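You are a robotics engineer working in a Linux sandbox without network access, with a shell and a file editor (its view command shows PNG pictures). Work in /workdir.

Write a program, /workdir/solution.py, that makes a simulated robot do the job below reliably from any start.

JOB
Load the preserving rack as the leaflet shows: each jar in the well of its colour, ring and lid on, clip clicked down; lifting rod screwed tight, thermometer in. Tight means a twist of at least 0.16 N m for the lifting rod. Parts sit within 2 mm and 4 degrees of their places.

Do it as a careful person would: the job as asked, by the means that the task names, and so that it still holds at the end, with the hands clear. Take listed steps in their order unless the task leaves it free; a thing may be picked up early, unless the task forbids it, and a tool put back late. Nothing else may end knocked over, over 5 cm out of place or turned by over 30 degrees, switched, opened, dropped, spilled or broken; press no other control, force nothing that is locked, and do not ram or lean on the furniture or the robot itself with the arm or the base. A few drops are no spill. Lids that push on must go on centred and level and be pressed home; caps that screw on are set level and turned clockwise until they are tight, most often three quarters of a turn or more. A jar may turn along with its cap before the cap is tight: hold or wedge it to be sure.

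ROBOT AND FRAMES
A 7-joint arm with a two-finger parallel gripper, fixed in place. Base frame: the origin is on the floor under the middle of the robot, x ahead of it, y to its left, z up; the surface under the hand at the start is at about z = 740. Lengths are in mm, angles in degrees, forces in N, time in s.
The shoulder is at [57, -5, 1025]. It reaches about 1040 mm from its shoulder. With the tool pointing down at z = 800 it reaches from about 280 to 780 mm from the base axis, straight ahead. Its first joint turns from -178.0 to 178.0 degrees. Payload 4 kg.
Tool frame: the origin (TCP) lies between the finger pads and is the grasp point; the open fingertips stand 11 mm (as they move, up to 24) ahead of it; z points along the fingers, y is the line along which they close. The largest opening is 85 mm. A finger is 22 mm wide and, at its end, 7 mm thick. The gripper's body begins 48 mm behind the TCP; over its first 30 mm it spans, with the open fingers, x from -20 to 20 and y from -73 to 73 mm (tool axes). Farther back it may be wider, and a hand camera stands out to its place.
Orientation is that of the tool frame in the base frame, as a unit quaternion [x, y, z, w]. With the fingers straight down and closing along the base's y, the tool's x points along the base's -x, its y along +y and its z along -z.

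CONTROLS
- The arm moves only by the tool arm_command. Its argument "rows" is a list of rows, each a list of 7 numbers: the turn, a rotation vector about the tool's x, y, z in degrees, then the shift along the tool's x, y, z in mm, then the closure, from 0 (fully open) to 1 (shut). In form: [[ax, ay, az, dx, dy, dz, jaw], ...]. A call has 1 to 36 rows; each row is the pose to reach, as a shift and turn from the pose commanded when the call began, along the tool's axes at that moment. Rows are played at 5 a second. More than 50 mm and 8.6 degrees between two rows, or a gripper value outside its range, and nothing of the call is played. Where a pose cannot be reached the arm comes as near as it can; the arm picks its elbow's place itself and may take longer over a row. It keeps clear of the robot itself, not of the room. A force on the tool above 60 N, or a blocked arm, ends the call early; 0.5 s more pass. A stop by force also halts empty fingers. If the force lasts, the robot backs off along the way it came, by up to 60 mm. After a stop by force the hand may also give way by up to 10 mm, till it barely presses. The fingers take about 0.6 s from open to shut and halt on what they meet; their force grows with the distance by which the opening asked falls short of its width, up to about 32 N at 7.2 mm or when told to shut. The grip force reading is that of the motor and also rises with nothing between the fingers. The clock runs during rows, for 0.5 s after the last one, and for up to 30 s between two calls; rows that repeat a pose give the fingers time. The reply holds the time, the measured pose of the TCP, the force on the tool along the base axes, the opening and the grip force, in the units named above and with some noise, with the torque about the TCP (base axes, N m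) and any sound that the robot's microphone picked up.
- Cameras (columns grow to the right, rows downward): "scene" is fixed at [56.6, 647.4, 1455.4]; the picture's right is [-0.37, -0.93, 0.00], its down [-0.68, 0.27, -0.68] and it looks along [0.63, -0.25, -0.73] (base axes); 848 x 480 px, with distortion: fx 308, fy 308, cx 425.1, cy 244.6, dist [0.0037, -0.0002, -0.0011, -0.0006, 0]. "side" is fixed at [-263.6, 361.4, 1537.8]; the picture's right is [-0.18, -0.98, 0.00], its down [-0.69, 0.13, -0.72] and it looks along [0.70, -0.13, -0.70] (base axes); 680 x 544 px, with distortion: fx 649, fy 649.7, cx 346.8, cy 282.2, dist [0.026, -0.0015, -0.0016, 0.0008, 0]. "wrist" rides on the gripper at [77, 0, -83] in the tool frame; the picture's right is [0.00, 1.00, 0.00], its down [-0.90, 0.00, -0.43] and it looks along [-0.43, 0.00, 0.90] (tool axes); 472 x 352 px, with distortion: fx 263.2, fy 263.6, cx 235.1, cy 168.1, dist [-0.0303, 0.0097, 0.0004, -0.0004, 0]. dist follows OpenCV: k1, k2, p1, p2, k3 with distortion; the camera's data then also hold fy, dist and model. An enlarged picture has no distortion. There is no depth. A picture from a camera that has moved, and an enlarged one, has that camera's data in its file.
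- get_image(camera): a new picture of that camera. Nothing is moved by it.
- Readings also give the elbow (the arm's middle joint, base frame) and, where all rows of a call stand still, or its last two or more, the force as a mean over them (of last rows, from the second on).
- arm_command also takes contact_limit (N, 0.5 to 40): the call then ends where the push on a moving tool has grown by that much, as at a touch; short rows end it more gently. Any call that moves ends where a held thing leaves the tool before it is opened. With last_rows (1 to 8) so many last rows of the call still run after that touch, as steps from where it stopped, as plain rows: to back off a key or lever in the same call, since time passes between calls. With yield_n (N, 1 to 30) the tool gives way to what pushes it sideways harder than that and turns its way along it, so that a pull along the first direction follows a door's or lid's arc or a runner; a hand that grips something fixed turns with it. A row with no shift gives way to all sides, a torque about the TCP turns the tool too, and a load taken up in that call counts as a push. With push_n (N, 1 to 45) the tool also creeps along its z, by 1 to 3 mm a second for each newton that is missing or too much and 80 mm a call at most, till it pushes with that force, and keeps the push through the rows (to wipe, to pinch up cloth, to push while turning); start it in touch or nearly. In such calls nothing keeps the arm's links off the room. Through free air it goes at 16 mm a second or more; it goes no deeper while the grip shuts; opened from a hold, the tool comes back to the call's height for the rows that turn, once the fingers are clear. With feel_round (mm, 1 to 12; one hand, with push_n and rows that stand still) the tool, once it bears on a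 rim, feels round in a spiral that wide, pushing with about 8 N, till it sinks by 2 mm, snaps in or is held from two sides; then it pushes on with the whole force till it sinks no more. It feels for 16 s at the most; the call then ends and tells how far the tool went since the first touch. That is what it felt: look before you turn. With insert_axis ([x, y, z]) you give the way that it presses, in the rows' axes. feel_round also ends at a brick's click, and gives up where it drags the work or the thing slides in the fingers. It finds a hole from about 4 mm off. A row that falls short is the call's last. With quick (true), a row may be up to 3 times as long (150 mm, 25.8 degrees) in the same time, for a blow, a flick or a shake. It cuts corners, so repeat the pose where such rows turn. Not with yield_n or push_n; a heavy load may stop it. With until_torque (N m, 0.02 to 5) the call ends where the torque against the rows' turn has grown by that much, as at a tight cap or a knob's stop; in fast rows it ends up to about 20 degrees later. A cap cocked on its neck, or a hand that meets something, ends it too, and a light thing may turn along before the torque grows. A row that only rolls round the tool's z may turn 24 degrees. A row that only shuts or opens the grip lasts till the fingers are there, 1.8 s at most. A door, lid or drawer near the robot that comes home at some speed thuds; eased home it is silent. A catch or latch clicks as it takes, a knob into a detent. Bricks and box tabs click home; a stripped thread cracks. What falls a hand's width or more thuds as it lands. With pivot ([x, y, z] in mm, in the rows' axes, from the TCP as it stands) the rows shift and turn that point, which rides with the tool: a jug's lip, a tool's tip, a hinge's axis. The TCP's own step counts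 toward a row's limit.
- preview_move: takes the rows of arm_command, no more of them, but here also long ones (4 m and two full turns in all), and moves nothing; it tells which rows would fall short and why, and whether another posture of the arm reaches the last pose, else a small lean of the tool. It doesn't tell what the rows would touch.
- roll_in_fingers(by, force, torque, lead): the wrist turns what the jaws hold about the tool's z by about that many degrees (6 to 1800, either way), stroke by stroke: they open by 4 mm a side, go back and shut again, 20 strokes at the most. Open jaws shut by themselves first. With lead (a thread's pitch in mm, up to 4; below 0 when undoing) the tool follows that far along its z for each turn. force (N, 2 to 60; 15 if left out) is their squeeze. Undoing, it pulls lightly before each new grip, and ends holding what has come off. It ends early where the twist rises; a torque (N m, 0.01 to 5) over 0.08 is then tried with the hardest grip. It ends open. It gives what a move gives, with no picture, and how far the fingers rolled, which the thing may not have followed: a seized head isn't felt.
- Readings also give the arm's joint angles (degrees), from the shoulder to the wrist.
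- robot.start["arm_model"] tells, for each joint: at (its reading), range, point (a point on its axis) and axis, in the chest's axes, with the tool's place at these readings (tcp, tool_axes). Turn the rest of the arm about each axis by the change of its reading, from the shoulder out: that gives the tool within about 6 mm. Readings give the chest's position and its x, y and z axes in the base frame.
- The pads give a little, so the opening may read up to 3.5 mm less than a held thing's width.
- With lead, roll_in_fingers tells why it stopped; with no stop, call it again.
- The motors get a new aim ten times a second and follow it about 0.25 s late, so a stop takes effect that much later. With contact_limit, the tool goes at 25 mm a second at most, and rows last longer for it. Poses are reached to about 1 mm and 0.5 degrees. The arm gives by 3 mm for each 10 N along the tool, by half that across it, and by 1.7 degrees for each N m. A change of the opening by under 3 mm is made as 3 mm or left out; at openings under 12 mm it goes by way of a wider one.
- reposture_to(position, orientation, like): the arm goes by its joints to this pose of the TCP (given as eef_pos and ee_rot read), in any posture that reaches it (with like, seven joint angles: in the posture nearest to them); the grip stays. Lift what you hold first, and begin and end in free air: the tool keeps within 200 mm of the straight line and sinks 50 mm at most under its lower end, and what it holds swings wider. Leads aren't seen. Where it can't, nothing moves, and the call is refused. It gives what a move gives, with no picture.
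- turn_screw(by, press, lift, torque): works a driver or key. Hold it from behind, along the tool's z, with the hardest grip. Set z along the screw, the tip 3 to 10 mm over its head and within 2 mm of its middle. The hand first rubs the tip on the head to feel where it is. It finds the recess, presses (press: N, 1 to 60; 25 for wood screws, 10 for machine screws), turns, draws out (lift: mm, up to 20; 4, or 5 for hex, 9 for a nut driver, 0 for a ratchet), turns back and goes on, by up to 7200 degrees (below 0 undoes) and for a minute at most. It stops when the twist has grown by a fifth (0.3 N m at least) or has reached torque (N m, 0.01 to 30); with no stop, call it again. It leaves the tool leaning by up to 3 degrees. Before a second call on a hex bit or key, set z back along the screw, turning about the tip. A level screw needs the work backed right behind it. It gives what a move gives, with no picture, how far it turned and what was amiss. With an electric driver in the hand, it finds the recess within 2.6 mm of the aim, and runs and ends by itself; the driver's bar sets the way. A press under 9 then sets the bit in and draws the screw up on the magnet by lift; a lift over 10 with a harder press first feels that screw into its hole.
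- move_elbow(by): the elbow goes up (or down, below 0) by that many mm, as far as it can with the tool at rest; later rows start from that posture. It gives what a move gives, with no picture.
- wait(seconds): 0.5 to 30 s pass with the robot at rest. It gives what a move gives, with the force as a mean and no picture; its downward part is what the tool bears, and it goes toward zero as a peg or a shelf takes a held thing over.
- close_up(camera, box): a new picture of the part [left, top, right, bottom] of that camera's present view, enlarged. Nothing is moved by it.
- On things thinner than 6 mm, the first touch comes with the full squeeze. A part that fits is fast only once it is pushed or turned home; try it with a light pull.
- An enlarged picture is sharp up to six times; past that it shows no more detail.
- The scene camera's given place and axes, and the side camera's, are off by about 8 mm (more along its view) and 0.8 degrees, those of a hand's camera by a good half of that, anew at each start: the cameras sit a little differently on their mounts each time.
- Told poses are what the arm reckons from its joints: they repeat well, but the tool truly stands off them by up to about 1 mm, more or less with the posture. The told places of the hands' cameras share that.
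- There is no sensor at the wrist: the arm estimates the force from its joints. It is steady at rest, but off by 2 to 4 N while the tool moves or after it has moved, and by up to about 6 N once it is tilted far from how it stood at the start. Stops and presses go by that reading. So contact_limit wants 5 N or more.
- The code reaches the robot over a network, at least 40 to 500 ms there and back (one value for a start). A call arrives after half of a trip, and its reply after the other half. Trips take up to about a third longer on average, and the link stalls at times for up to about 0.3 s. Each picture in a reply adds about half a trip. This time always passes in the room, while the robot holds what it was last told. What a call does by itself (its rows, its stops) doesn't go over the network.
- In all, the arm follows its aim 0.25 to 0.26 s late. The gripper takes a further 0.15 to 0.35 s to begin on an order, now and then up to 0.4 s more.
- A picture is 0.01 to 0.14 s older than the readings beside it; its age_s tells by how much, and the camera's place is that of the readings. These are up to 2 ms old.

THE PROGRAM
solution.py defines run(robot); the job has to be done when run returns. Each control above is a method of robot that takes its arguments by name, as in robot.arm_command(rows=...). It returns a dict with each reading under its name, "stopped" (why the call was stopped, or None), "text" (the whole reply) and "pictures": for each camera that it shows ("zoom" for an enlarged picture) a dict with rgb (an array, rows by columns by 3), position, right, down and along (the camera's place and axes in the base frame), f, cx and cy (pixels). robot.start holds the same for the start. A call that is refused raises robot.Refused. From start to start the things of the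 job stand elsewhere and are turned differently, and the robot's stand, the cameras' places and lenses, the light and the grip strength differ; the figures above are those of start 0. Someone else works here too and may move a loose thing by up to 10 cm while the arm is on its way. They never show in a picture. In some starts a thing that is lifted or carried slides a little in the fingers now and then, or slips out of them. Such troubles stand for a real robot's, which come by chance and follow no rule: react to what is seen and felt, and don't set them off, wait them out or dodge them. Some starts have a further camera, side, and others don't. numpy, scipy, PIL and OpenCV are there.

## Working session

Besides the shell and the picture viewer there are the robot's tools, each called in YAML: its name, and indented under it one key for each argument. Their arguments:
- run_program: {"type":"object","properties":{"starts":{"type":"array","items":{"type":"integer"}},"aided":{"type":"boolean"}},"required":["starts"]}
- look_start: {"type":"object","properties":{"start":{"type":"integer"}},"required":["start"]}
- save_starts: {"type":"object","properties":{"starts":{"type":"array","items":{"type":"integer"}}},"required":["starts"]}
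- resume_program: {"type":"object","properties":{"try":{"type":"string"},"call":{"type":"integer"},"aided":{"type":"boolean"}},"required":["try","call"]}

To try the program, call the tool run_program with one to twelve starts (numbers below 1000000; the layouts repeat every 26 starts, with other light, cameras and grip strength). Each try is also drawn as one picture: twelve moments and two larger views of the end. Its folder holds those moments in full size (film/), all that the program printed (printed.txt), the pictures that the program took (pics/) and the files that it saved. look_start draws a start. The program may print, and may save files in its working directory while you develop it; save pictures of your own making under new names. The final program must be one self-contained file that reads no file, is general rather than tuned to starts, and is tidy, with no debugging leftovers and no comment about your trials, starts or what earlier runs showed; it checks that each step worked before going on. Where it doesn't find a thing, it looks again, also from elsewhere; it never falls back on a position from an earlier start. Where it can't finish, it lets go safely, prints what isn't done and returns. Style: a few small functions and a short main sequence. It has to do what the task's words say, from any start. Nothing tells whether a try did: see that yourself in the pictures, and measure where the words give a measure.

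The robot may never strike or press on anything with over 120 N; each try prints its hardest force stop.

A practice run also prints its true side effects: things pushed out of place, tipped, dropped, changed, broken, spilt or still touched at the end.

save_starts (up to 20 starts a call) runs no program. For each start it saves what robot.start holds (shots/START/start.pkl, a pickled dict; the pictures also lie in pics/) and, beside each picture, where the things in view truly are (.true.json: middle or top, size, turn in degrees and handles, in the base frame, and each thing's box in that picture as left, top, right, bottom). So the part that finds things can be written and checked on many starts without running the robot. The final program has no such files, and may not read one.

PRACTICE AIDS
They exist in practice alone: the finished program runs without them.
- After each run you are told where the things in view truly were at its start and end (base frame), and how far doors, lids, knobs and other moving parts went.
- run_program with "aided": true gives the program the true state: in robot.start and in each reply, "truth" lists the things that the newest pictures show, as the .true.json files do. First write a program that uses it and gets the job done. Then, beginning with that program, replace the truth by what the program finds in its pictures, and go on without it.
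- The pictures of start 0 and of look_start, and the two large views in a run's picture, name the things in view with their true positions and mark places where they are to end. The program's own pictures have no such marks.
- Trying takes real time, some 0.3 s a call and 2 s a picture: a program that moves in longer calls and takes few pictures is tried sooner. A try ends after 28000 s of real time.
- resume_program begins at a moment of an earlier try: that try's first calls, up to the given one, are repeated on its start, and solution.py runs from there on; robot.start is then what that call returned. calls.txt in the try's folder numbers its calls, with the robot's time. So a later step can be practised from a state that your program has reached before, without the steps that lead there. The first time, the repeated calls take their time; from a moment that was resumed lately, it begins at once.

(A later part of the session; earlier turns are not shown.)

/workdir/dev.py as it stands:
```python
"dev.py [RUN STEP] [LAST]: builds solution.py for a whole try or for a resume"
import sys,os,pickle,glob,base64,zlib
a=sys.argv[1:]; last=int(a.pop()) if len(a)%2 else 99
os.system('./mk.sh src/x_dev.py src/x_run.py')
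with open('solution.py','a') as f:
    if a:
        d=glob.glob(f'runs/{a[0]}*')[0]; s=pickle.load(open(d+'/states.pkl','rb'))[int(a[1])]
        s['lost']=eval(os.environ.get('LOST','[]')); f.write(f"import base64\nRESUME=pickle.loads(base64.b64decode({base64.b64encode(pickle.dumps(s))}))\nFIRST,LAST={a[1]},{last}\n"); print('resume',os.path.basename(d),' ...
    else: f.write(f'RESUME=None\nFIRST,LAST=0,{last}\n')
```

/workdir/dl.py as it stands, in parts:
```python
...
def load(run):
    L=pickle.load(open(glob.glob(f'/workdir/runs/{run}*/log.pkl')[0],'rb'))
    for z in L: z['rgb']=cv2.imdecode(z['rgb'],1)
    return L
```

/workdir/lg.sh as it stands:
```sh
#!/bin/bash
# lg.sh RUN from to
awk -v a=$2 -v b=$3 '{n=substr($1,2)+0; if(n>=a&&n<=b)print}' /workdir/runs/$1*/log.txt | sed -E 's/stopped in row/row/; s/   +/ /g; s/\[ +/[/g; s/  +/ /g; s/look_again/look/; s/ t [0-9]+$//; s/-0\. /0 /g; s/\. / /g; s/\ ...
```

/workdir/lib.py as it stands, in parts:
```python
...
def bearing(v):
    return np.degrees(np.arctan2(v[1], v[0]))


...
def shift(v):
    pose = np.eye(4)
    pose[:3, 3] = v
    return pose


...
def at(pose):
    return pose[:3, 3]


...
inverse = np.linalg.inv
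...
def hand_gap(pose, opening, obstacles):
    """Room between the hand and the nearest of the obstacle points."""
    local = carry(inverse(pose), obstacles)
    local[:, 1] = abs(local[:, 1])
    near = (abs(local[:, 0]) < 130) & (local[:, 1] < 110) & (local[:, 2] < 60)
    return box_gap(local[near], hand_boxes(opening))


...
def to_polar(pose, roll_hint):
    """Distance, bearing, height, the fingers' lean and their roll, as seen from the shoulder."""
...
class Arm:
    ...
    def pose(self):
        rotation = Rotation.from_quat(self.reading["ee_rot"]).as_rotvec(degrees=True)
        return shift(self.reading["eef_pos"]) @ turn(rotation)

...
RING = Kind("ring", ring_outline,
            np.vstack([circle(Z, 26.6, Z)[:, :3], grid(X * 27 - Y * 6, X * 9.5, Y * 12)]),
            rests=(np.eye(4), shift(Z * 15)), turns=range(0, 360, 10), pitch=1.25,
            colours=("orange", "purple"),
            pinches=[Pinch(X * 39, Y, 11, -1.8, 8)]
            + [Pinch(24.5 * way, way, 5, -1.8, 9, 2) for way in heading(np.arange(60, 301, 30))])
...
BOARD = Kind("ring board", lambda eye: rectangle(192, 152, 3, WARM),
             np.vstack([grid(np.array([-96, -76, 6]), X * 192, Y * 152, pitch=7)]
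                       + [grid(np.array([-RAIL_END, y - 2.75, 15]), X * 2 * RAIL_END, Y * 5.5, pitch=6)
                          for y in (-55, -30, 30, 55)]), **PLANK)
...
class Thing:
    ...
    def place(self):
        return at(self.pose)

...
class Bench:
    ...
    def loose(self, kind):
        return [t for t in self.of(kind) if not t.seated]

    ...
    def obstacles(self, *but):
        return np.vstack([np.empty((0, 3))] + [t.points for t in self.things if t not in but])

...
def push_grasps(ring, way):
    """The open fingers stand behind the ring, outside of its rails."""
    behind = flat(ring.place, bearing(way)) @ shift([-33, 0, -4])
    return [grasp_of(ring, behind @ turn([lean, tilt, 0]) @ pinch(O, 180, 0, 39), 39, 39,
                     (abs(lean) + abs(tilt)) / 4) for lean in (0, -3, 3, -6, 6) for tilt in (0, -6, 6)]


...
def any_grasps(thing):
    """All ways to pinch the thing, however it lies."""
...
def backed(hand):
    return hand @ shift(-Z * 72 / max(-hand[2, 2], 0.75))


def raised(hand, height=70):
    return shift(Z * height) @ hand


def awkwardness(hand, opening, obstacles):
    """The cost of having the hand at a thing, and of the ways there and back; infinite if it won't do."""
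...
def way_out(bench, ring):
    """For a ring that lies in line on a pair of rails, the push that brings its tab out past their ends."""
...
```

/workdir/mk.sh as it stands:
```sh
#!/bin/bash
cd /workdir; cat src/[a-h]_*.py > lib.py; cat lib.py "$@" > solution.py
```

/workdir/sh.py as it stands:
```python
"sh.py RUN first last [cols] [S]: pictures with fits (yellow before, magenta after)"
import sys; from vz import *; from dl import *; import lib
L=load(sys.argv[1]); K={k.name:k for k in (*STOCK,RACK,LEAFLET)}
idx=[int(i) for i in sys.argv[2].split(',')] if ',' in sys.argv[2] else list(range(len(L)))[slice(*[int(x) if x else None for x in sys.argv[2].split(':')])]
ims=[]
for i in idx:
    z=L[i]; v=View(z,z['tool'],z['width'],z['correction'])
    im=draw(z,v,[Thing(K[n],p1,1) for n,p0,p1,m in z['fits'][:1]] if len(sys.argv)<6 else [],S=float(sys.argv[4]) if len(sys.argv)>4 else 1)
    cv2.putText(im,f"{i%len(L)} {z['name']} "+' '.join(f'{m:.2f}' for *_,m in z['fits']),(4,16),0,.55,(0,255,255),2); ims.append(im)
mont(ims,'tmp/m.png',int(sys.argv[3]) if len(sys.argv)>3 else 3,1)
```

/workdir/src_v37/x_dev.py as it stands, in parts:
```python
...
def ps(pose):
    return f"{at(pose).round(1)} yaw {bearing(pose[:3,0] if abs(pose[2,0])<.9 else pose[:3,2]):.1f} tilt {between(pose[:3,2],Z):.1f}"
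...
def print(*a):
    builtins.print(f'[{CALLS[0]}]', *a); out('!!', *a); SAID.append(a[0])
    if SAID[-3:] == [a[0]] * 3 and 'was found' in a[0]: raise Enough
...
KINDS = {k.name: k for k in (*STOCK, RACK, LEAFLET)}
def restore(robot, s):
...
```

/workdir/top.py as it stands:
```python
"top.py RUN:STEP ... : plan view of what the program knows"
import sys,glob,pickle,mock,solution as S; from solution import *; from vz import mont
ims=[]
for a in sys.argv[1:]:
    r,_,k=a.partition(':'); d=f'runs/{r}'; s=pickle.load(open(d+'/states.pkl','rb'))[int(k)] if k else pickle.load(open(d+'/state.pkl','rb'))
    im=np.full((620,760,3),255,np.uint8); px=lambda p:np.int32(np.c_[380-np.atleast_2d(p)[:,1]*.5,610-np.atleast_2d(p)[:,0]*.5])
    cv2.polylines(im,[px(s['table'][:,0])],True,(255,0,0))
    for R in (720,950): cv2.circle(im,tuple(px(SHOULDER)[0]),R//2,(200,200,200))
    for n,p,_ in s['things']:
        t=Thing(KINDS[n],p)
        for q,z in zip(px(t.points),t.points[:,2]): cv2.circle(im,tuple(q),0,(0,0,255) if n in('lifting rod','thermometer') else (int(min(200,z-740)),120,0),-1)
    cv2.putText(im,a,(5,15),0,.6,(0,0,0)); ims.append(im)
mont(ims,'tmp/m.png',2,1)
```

View /workdir/tmp/m1.png

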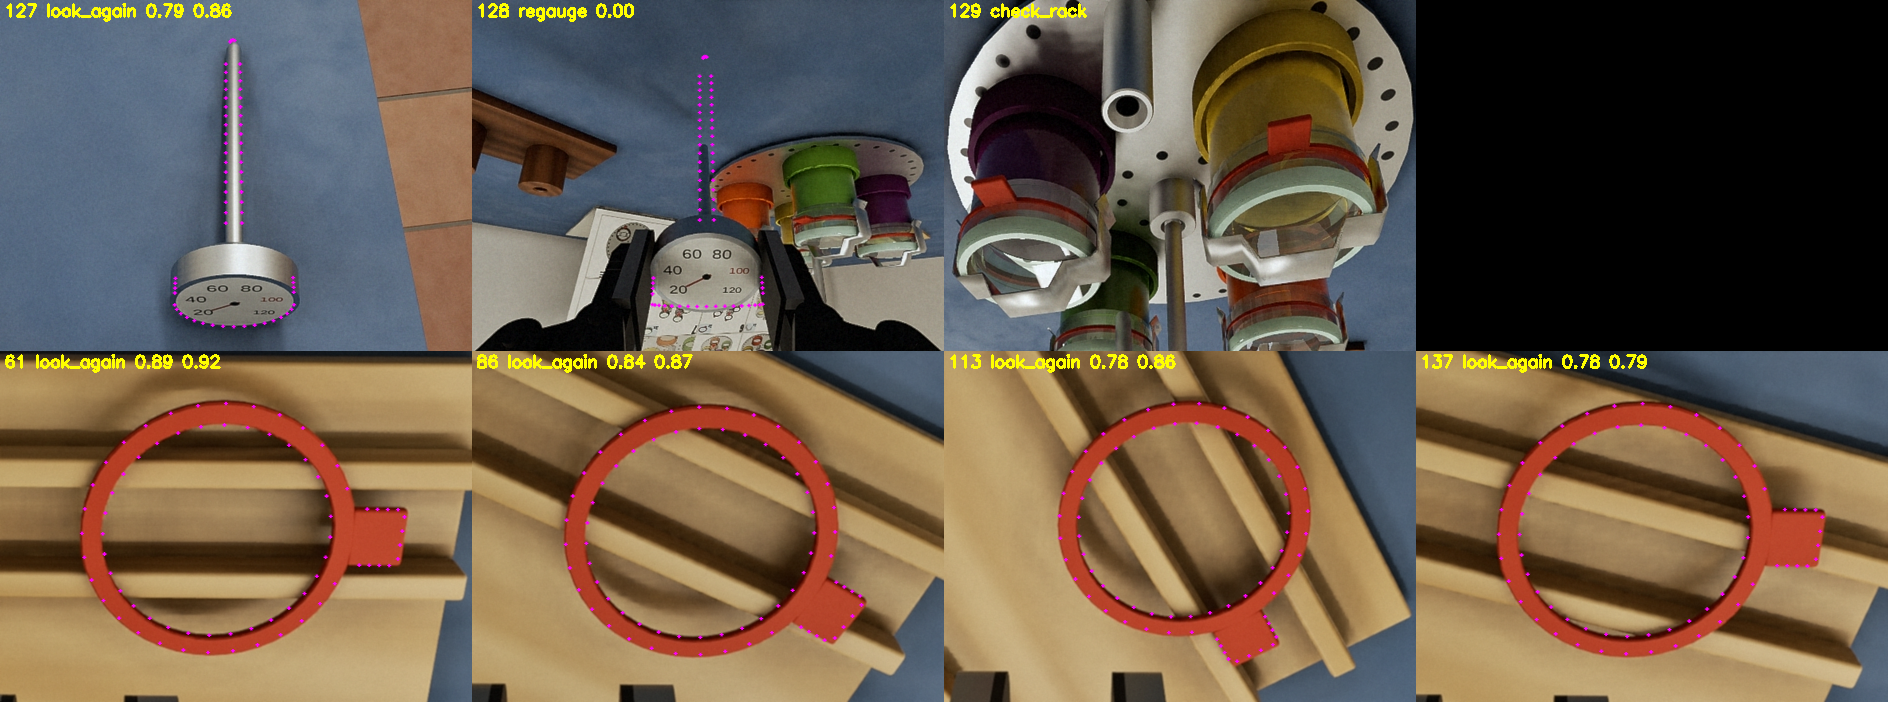

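```bash
cd /workdir; python dev.py; ./lg.sh 038_start55 180 300 | grep -v "arm_\|rackcheck\|regauge\|lower" | cut -c1-150 | head -50; cat > t27.py <<'E'
import sys,pickle,glob; import solution as S; from solution import *
import mock
for spec in sys.argv[1:]:
    r,st=spec.split(':'); s=pickle.load(open(glob.glob(f'runs/{r}*')[0]+'/states.pkl','rb'))[int(st)]
    things=[Thing(KINDS[n],p) for n,p,d in s['things']]
    b=[t for t in things if t.kind is BOARD]
    print(spec,[ps(t.pose) for t in b])
    for t in things:
        if t.kind is RING and t.place[2]<790 and b: l=inverse(b[0].pose)@t.pose; print('  ',at(l).round(1),round(bearing(l[:3,0]),1))
E
python t27.py 038_start55:4 038_start55:7 038_start55:8 038_start55:9 038_start54:4 038_start54:7
```

```text
[182] width 12.2
[192] look #45 ring m 0.94 d [-0.5 0.7 0.7] [0.5 -0.4 -0.4] [601.5 181.9 805.7] yaw -135.1 tilt 1.0 
[192] STEP 5 seat_lid orange
[192] approach lid polar [409 24 763 0 0 6] open 70 cost 0.0
[195] look #46 lid m 0.92 d [-0.5 0.1 0 ] [0 0 0] [433.6 164.8 740 ] yaw -0.0 tilt 0.0 
[195] look #46 lid m 0.87 d [0.2 0 0 ] [0 0 0] [433.8 164.8 740 ] yaw 0.0 tilt 0.0 
[200] width 53.6
[211] look #48 lid m 0.75 d [-0.2 0 0 ] [0 0 -0] [600.6 181.7 805 ] yaw -14.8 tilt 0.0 
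[211] STEP 6 seat_clip orange
[211] approach clip polar [793 6 796 -24 -18 -52] open 32 cost 3.8
[214] look #49 clip m 0.84 d [-0.2 0.5 0 ] [0 0 0.2] [852.7 74.5 759 ] yaw 133.8 tilt 0.0 
[214] look #49 clip m 0.85 d [0.2 -0.1 0 ] [0 0 -0] [852.6 74.8 759 ] yaw 133.8 tilt 0.0 
[219] width 16.0
[232] STEP 7 seat_ring green
[232] approach ring polar [697 47 781 0 0 87] open 19 cost 0.0
[235] look #51 ring m 0.91 d [0.7 -0.2 0 ] [0 0 -0.1] [508 538.2 755 ] yaw -46.5 tilt 0.0 
[235] look #51 ring m 0.90 d [-0.1 0.1 0 ] [0 0 -0.1] [508 538.3 755 ] yaw -46.6 tilt 0.0 
[240] width 12.2
[247] approach ring polar [491 67 766 0 0 -0] open 19 cost 4.0
[250] look #52 ring m 0.75 d [-0.1 0 0 ] [0 0 -0.8] [264.9 488.4 740 ] yaw -113.6 tilt 0.0 
[255] width 12.2
[265] look #55 ring m 0.99 d [-0.1 -0.2 1.4] [-0.8 -1.5 0.1] [533.9 248.7 805.4] yaw -134.7 tilt 1.7 
[265] STEP 8 seat_ring purple
[265] approach ring polar [612 48 781 0 0 87] open 19 cost 0.0
[268] look #56 ring m 0.86 d [0.3 0.2 0 ] [0 0 -0.7] [446.4 479 755 ] yaw -46.4 tilt 0.0 
[268] look #56 ring m 0.89 d [-0.1 -0.1 0 ] [0 0 0.1] [446.4 479 755 ] yaw -46.3 tilt 0.0 
[273] width 12.2
[280] approach ring polar [491 67 766 0 0 0] open 19 cost 4.0
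[283] look #57 ring m 0.76 d [0.1 -1.9 0 ] [0 0 0.9] [264.1 488.5 740 ] yaw -112.0 tilt 0.0 
[288] width 12.2
[299] look #60 ring m 0.94 d [-0.4 0.3 1.9] [0.8 -0.7 0.1] [599 315.9 805.4] yaw 45.0 tilt 0.9 
[299] STEP 9 seat_ring yellow
[299] approach ring polar [697 45 781 0 0 -1] open 14 cost 2.0
[0] 038_start55:4 ['[512.6 472.  740. ] yaw 134.0 tilt 0.0']
[0]    [52.1 42.8 15. ] -179.5
[0]    [-43.  43.  15.] 180.0
[0]    [ 52.2 -43.2  15. ] -179.3
[0]    [-42.9 -43.2  15. ] -179.3
[0] 038_start55:7 ['[512.8 471.6 740. ] yaw 134.0 tilt 0.0']
[0]    [51.8 42.8 15. ] -179.8
[0]    [ 51.9 -43.   15. ] 179.6
[0]    [-43.  -43.1  15. ] 179.8
[0] 038_start55:8 ['[512.8 471.6 740. ] yaw 134.0 tilt 0.0']
[0]    [51.8 42.8 15. ] -179.8
[0]    [-43.  -43.1  15. ] 179.8
[0] 038_start55:9 ['[512.8 471.6 740. ] yaw 134.0 tilt 0.0']
[0]    [-43.  -43.1  15. ] 179.8
[0] 038_start54:4 ['[385.5 504.5 741.1] yaw 116.6 tilt 2.2']
[0]    [-44.6  42.   10.7] -179.0
[0]    [-43.2 -43.   13.5] -179.8
[0]    [51.2 42.8 16.5] -179.5
[0]    [ 51.5 -43.2  14.6] -179.9
[0] 038_start54:7 ['[386.3 502.9 741.1] yaw 116.5 tilt 2.2']
[0]    [-42.8  42.   10.8] -178.9
[0]    [50.6 42.2 16.5] 179.5
[0]    [ 50.8 -43.8  14.5] 179.9
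```

```bash
cd /workdir; cat t16.py; python top.py 038_start55:9 038_start54:4; cat > t28.py <<'E'
import sys,pickle,glob; import solution as S; from solution import *
import mock
r,st=sys.argv[1].split(':'); s=pickle.load(open(glob.glob(f'runs/{r}*')[0]+'/states.pkl','rb'))[int(st)]
class R: start=dict(width=80); Refused=Exception
b=restore(R,s); ring=b.loose(RING)[0]; way=way_out(b,ring); print(way)
for name,gs in (('push',push_grasps(ring,way)),('any',any_grasps(ring)[:14])):
  for g in gs:
    h=ring.pose@g.pose
    gaps={t.kind.name:round(min(hand_gap(p,g.opening,t.points) for p in (h,backed(h),raised(h))),1) for t in b.things if t is not ring}
    print(name,to_polar(h,0).round(),round(g.cost,1),round(awkwardness(h,g.opening,b.obstacles(ring)),1),round(awkwardness(shift(way)@h,g.opening,b.obstacles(ring)),1),{k:float(v) for k,v in gaps.items() if v<6})
E
python t28.py 038_start55:9 | cut -c1-200; grep -m5 "found\|board" runs/038_start54/log.txt | cut -c1-200
```

```text
import sys,pickle,mock,collections,numpy as np, solution as S
from solution import *
r,k=sys.argv[1].split(':'); kind=KINDS[sys.argv[2]]
s=pickle.load(open(f'runs/{r}/states.pkl','rb'))[int(k)]
b=restore(mock.Mock(int(r.split('start')[1])%26,S),s)
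t=b.of(kind)[0]; print(ps(t.pose), radial(t.place))
obs=b.obstacles(t); C=collections.Counter(); near=[]
for g in any_grasps(t):
    h=t.pose@g.pose; key=(g.width,g.opening)
    if h[2,2]>-.45: C[key,'flat']+=1; continue
    if wrist_angles(h) is None: C[key,'reach']+=1; continue
    poses=h,backed(h),raised(h)
    if sum(map(strain,poses))==np.inf: C[key,'reach2',tuple(strain(p)==np.inf for p in poses)]+=1; continue
    hb=hand_bottom(h,g.opening)-TABLE
    gap=min(hand_gap(p,g.opening,obs) for p in (*poses,h@shift(-Z*25)))
    near.append((key,round(hb,1),round(gap,1),round(between(h[:3,2],-Z)),round(g.cost,1),round(sum(map(strain,poses))/2,1)))
    C[key,'bottom' if hb<-.5 else 'gap' if gap<1.5 else 'ok']+=1
for k,v in sorted(C.items(),key=str): print(k,v)
for n in sorted(near,key=lambda n:-min(n[1]+2,n[2]))[:12]: print(*n)
[299] [ 21.4 -22.1  -0. ]
[299] push [697.  45. 774.  -0.  -0.  89.] 0.0 2.5 inf {'ring board': 3.6}
[299] push [697.  45. 774.  -6.   0.  89.] 1.5 2.4 inf {'ring board': 3.6}
[110]   found 0 304s lid 622,49,740:0.79 lid 568,109,740:0.76 LACK ring board purple jar ring
[185]   ring board [385.5 504.5 741.1] yaw 116.6 tilt 2.2 m 0.74 v5 
[261]   slide_ring #70 ring board m 0.92 d [-1.8 -0.   0. ] [-0.  0. -0.] [386.3 502.9 741.1] yaw 116.5 tilt 2.2 
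[442]   found 0 102s lifti 615,177,759:0.79 clip 677,-23,748:0.78 ring 403,569,755:0.69 LACK lid
[514]   found 1 2s lid 568,109,740:0.96 lid 621,49,740:0.92 Traceback (most recent call last):
  File "/workdir/t28.py", line 10, in <module>
    print(name,to_polar(h,0).round(),round(g.cost,1),round(awkwardness(h,g.opening,b.obstacles(ring)),1),round(awkwardness(shift(way)@h,g.opening,b.obstacles(ring)),1),{k:float(v) for k,v in gaps.items() if v<6})
    ~~~~~^^^^^^^^^^^^^^^^^^^^^^^^^^^^^^^^^^^^^^^^^^^^^^^^^^^^^^^^^^^^^^^^^^^^^^^^^^^^^^^^^^^^^^^^^^^^^^^^^^^^^^^^^^^^^^^^^^^^^^^^^^^^^^^^^^^^^^^^^^^^^^^^^^^^^^^^^^^^^^^^^^^^^^^^^^^^^^^^^^^^^^^^^^^^^^^^^^^^^^^^^^^
  File "/workdir/solution.py", line 1783, in print
    if SAID[-3:] == [a[0]] * 3 and 'was found' in a[0]: raise Enough
       ^^^^^^^^^^^^^^^^^^^^^^^
ValueError: The truth value of an array with more than one element is ambiguous. Use a.any() or a.all()
```

View /workdir/tmp/m.png

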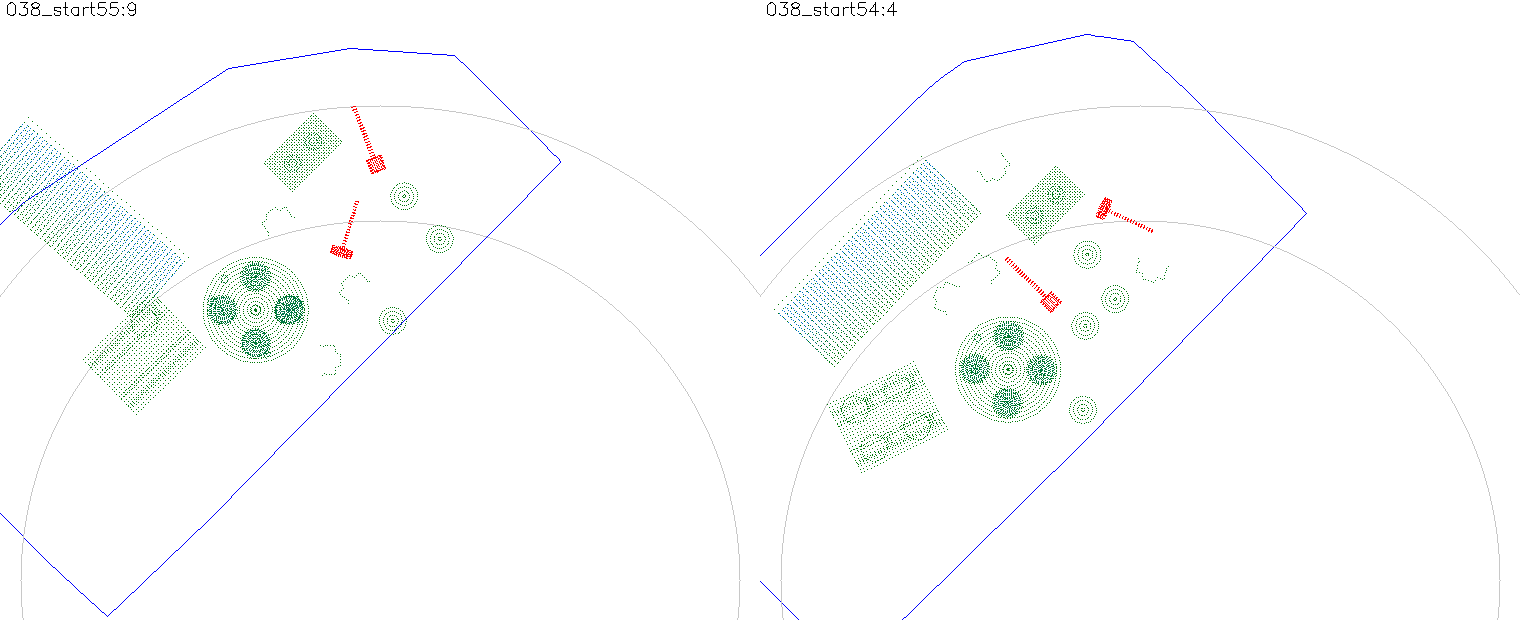

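```bash
cd /workdir; for d in runs/03[1248]_*; do echo "$(basename $d) $(grep -m1 '  leaflet' $d/log.txt | sed 's/.*leaflet//; s/tilt.*m / m /; s/TRUE.*//') $(grep -m1 '  ring board' $d/log.txt | sed 's/.*tilt/board tilt/; s/TRUE.*//') $(grep -m1 '  stand' $d/log.txt | sed 's/.*tilt/stand tilt/; s/TRUE.*//') $(grep -m1 cast $d/log.txt | cut -c1-34) $(awk '/STEP 0/{exit} /LACK/{sub(/.*LACK/,"LACK"); printf "%s; ", $0}' $d/log.txt)"; done; python sh.py 038_start55 0:24 6 0.62
```

```text
031_start11  [577.1 498.1 740. ] yaw 48.7  m 0.62 v4  board tilt 0.0 m 0.98 v5  stand tilt 0.0 m 0.99 v5  [110] cast [0.04, -0.02, -0.02] co 
031_start13  [728.8 150.4 740. ] yaw 6.5  m 0.90 v5  board tilt 0.0 m 0.82 v4  stand tilt 0.0 m 0.86 v4  [119] cast [-0.08, 0.02, 0.06] cor 
031_start14  [557.6 587.7 740. ] yaw 52.9  m 0.66 v4  board tilt 0.0 m 0.98 v5  stand tilt 0.0 m 0.88 v5  [101] cast [0.07, -0.01, -0.07] co 
031_start15  [616.3 501.6 740. ] yaw 49.8  m 1.00 v6  board tilt 0.0 m 0.87 v3  stand tilt 0.0 m 0.75 v5  [113] cast [-0.03, 0.01, 0.02] cor 
031_start16  [702.2 477.3 740. ] yaw 37.5  m 0.56 v4  board tilt 0.0 m 0.96 v4  stand tilt 0.0 m 0.83 v4  [104] cast [0.02, -0.02, -0.0] cor 
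031_start17  [ 718.4 -190.2  740. ] yaw 13.5  m 0.88 v4  board tilt 0.0 m 0.96 v2  stand tilt 0.0 m 0.99 v5  [122] cast [-0.01, 0.0, 0.01] corr 
031_start18  [724.8 371.6 740. ] yaw 49.8  m 0.96 v5  board tilt 0.0 m 0.96 v5  stand tilt 0.0 m 0.98 v4  [107] cast [0.0, -0.0, 0.0] correc 
031_start19  [679.2 295.9 740. ] yaw -13.3  m 0.62 v5  board tilt 0.0 m 0.96 v4  stand tilt 0.0 m 0.96 v5  [113] cast [0.01, -0.0, -0.01] cor 
031_start20  [ 716.  -150.8  740. ] yaw 5.2  m 1.00 v4  board tilt 0.0 m 0.98 v4  stand tilt 0.0 m 1.00 v4  [116] cast [0.03, 0.0, -0.03] corr 
031_start21  [711.3 200.1 740. ] yaw -0.2  m 0.67 v3  board tilt 0.0 m 0.98 v4  stand tilt 0.0 m 1.00 v5  [119] cast [0.01, 0.01, -0.02] cor 
032_start14  [557.6 587.7 740. ] yaw 52.9  m 0.57 v4  board tilt 0.0 m 0.98 v5  stand tilt 0.0 m 0.96 v5  [242] cast [0.07, -0.01, -0.07] co 
032_start17  [ 718.7 -190.1  740. ] yaw 13.5  m 0.90 v5  board tilt 0.0 m 0.97 v3  stand tilt 0.0 m 0.98 v6  [119] cast [-0.01, 0.0, 0.01] corr 
032_start22  [ 729.2 -180.1  740. ] yaw 5.7  m 0.72 v4  board tilt 0.0 m 0.97 v3  stand tilt 0.0 m 0.99 v5  [122] cast [0.02, -0.0, -0.02] cor 
032_start23  [648.6 448.2 740. ] yaw 44.9  m 0.90 v4  board tilt 0.0 m 0.96 v5  stand tilt 0.0 m 0.98 v5  [110] cast [0.03, 0.0, -0.03] corr 
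032_start24  [469.4 824.4 740. ] yaw -18.0  m 0.56 v2  board tilt 0.0 m 0.98 v5  stand tilt 0.0 m 0.98 v5  [113] cast [-0.09, 0.0, 0.09] corr 
032_start25  [ 731.2 -144.4  740. ] yaw -6.2  m 0.78 v4  board tilt 0.0 m 0.98 v3  stand tilt 0.0 m 1.00 v3  [119] cast [0.05, -0.02, -0.04] co 
032_start26  [637.5 497.2 740. ] yaw 36.2  m 0.73 v6  board tilt 0.0 m 0.96 v5  stand tilt 0.0 m 1.00 v4  [104] cast [-0.01, 0.0, 0.01] corr 
032_start27  [762.2  45.5 740. ] yaw -0.9  m 0.64 v3  board tilt 0.0 m 0.96 v5  stand tilt 0.0 m 0.93 v4  [107] cast [-0.03, -0.02, 0.05] co 
032_start29  [777.5 392.9 740. ] yaw 47.9  m 0.62 v5  board tilt 0.0 m 0.96 v4  stand tilt 0.0 m 0.96 v2  [164] cast [-0.55, 0.13, 0.41] cor 
032_start32  [690.5 540.1 740. ] yaw 40.8  m 0.59 v5  board tilt 0.0 m 0.97 v4  stand tilt 0.0 m 1.00 v4  [98] cast [-0.05, 0.02, 0.03] corr 
032_start34  [635.9 518.4 740. ] yaw 42.2  m 0.70 v6  board tilt 0.0 m 0.98 v5  stand tilt 0.0 m 0.98 v5  [101] cast [0.0, 0.0, -0.01] corre 
032_start36  [737.1 -53.4 740. ] yaw 8.6  m 1.00 v4  board tilt 0.0 m 0.95 v5  stand tilt 0.0 m 0.82 v5  [290] cast [-0.02, -0.0, 0.02] cor 
034_start37  [578.2 498.6 740. ] yaw 48.6  m 0.54 v4  board tilt 0.0 m 0.97 v5  stand tilt 0.0 m 0.98 v5  [110] cast [0.04, 0.0, -0.05] corr 
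034_start38  [699.7 347.  740. ] yaw 46.6  m 0.57 v3  board tilt 0.0 m 0.96 v5  stand tilt 0.0 m 1.00 v4  [113] cast [0.01, -0.01, -0.01] co 
034_start39  [729.8 149.2 740. ] yaw 6.4  m 1.00 v4  board tilt 0.0 m 0.96 v4  stand tilt 0.0 m 1.00 v4  [119] cast [-0.01, -0.0, 0.01] cor 
034_start40  [558.4 587.3 740. ] yaw 53.0  m 0.93 v4  board tilt 0.0 m 0.98 v5  stand tilt 0.0 m 0.88 v5  [101] cast [0.02, 0.01, -0.03] cor 
034_start41  [616.6 502.4 740. ] yaw 49.7  m 0.62 v5  board tilt 0.0 m 0.97 v2  stand tilt 0.0 m 0.94 v5  [113] cast [-0.04, 0.0, 0.04] corr 
034_start42  [702.3 477.7 740. ] yaw 37.5  m 0.69 v4  board tilt 0.0 m 0.98 v4  stand tilt 0.0 m 0.85 v4  [101] cast [0.04, 0.01, -0.05] cor 
034_start43  [ 717.8 -190.6  740. ] yaw 13.4  m 0.53 v3  board tilt 0.0 m 0.99 v2  stand tilt 0.0 m 1.00 v5  [122] cast [-0.0, 0.01, -0.0] corr 
034_start44  [725.9 370.7 740. ] yaw 49.8  m 0.44 v5  board tilt 0.0 m 0.84 v5  stand tilt 0.0 m 0.80 v4  [107] cast [0.04, 0.01, -0.05] cor 
034_start45  [678.5 296.2 740. ] yaw -13.3  m 0.90 v4  board tilt 0.0 m 0.97 v4  stand tilt 0.0 m 0.99 v4  [113] cast [0.02, 0.01, -0.03] cor 
034_start46  [ 715.1 -149.6  740. ] yaw 5.2  m 0.53 v4  board tilt 0.0 m 0.98 v4  stand tilt 0.0 m 0.99 v4  [116] cast [0.04, -0.01, -0.03] co 
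034_start47  [712.  200.1 740. ] yaw -0.2  m 0.89 v2  board tilt 0.0 m 0.97 v4  stand tilt 0.0 m 1.00 v4  [119] cast [0.01, -0.01, 0.0] corr 
034_start48  [ 729.3 -179.3  740. ] yaw 5.7  m 0.60 v5  board tilt 0.0 m 0.88 v3  stand tilt 0.0 m 0.98 v6  [119] cast [0.06, 0.01, -0.07] cor 
038_start49  [649.7 448.8 740. ] yaw 45.0  m 0.77 v4  board tilt 0.0 m 0.95 v5  stand tilt 0.0 m 0.96 v5  [107] cast [-0.01, -0.01, 0.02] co 
038_start50  [583.  511.5 740. ] yaw 57.4  m 0.79 v4  board tilt 0.0 m 0.97 v5  stand tilt 0.0 m 0.97 v5  [113] cast [0.0, 0.0, -0.0] correc 
038_start51  [ 731.2 -146.6  740. ] yaw -6.4  m 0.67 v4  board tilt 0.0 m 0.97 v4  stand tilt 0.0 m 0.99 v5  [119] cast [-0.01, 0.01, -0.0] cor 
038_start52  [639.  495.1 740. ] yaw 36.2  m 0.58 v6  board tilt 0.0 m 0.97 v5  stand tilt 0.0 m 0.99 v4  [104] cast [0.07, -0.01, -0.06] co 
038_start53  [760.3  45.1 740. ] yaw -0.9  m 0.48 v3  board tilt 0.0 m 0.98 v5  stand tilt 0.0 m 0.95 v4  [107] cast [-0.04, 0.0, 0.03] corr 
038_start54  [640.5 464.8 740. ] yaw 46.2  m 0.53 v4  board tilt 2.2 m 0.74 v5  stand tilt 0.0 m 0.99 v5  [185] cast [-0.06, 0.01, 0.05] cor LACK ring board purple jar ring; 
038_start55  [720.6 651.7 740. ] yaw -41.0  m 0.50 v2  board tilt 0.0 m 0.96 v4  stand tilt 0.0 m 1.00 v2  [98] cast [-0.0, 0.01, -0.0] corre 
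038_start56  [621.7 472.3 740. ] yaw 40.2  m 0.63 v5  board tilt 0.0 m 0.96 v4  stand tilt 0.0 m 0.99 v4  [110] cast [-0.01, 0.0, 0.01] corr 
038_start57  [633.4 453.4 740. ] yaw 50.9  m 0.62 v5  board tilt 0.0 m 0.96 v5  stand tilt 0.0 m 0.91 v5  [110] cast [0.03, 0.0, -0.03] corr 
038_start58  [690.7 539.3 740. ] yaw 40.8  m 1.00 v4  board tilt 0.0 m 0.98 v4  stand tilt 0.0 m 0.97 v4  [95] cast [0.04, 0.01, -0.05] corr 
038_start59  [723.7  53.9 740. ] yaw -4.2  m 0.65 v5  board tilt 0.0 m 0.98 v5  stand tilt 0.0 m 0.96 v3  [206] cast [0.01, -0.0, -0.0] corr LACK lifting rod; 
038_start60  [635.4 519.2 740. ] yaw 42.3  m 0.92 v5  board tilt 0.0 m 0.98 v5  stand tilt 0.0 m 0.98 v5  [101] cast [0.03, -0.01, -0.02] co 
```

View /workdir/tmp/m.png

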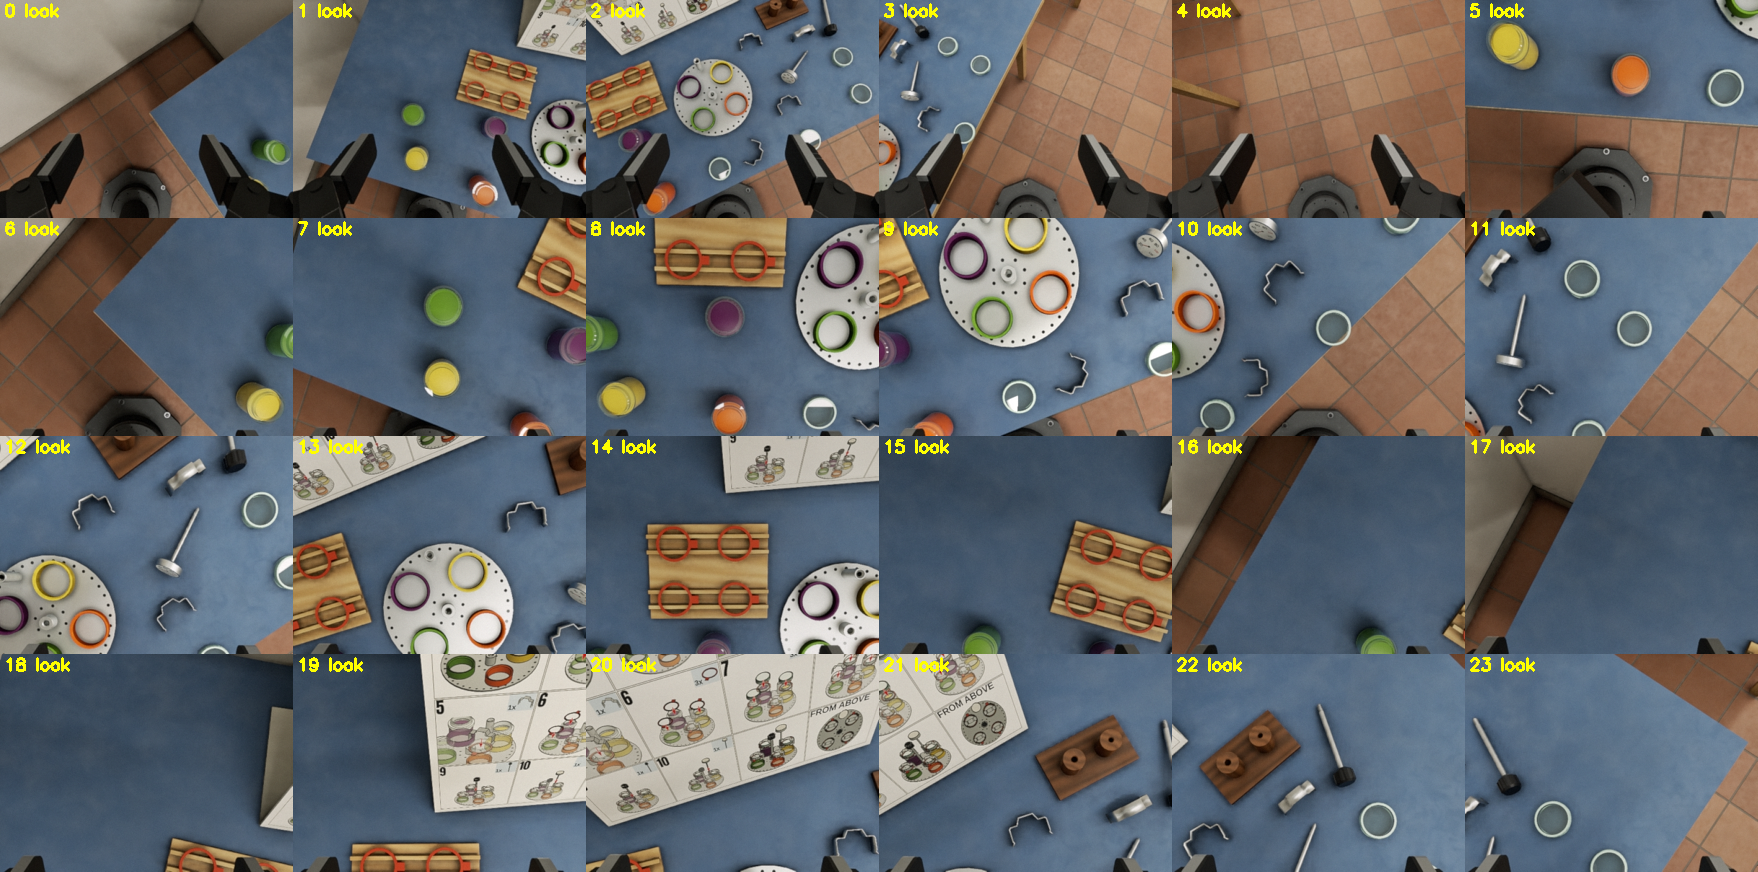

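```bash
cd /workdir; ./mk.sh; python sh.py 038_start54 4:28 6 0.62; ./lg.sh 038_start54 0 186 | cut -c1-170 | head -40; ./lg.sh 038_start59 100 206 | grep found | cut -c1-200
```

```text
[2] repo [413.4, 279.8, 1030.0] F [-0.8, 2.9, -0.2] w 85.2 [38.1, 20.4, -0.2, 84.3, 0.2, 75.3, 0.2]
[110] found 0 304s lid 622,49,740:0.79 lid 568,109,740:0.76 LACK ring board purple jar ring
[185] cast [-0.06, 0.01, 0.05] correction [-1 -2 4.8] [-0.07, -0.22, 0.71]
[185] rack [480.8 264 740 ] yaw 43.9 tilt 0.0 m 0.78 v0 
[185] leaflet [640.5 464.8 740 ] yaw 46.2 tilt 0.0 m 0.53 v4 
[185] stand [809.8 189.1 740 ] yaw 135.1 tilt 0.0 m 0.99 v5 
[185] clip [880.2 288.6 748 ] yaw -51.9 tilt 90.0 m 0.99 v3 
[185] clip [627 391.4 748 ] yaw 156.2 tilt 90.0 m 0.97 v3 
[185] clip [688 307.1 748 ] yaw 46.9 tilt 90.0 m 0.97 v4 
[185] lid [400.3 114 740 ] yaw -0.0 tilt 0.0 m 0.96 v3 
[185] clip [677.1 -22.3 748 ] yaw -105.4 tilt 90.0 m 0.89 v4 
[185] lid [710.8 105.2 740 ] yaw -0.0 tilt 0.0 m 0.87 v5 
[185] green jar [300.4 217.7 740 ] yaw 0.0 tilt 0.0 m 0.86 v3 
[185] thermometer [802.5 72 760.6] yaw 65.3 tilt 80.0 m 0.85 v5 
[185] lifting rod [615.4 177.7 759.4] yaw -134.4 tilt 84.1 m 0.85 v4 
[185] yellow jar [213.9 591.7 740 ] yaw -0.0 tilt 0.0 m 0.84 v5 
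[185] orange jar [175.8 387.6 740 ] yaw -0.0 tilt 0.0 m 0.83 v5 
[185] lid [621.7 49.5 740 ] yaw 0.0 tilt 0.0 m 0.79 v4 
[185] lid [568.4 109.3 740 ] yaw 0.0 tilt 0.0 m 0.76 v2 
[185] ring board [385.5 504.5 741.1] yaw 116.6 tilt 2.2 m 0.74 v5 
[185] ring [367.5 446 752.2] yaw -62.4 tilt 1.8 m 0.86 v2 
[185] ring [442.8 485.3 756.9] yaw -63.3 tilt 1.3 m 0.73 v4 
[185] ring [323.8 531.4 755 ] yaw -62.9 tilt 0.0 m 0.70 v5 
[185] purple jar [252.4 318.1 740 ] yaw -0.0 tilt 0.0 m 0.66 v3 
[185] ring [400.6 570.1 755 ] yaw -63.3 tilt 0.0 m 0.64 v5 
[185] STEP 0 seat_jar purple
[185] approach purple jar polar [372 59 792 0 0 1] open 74 cost 0.0
[122] found 0 305s purpl 358,181,740:0.56 LACK lifting rod
```

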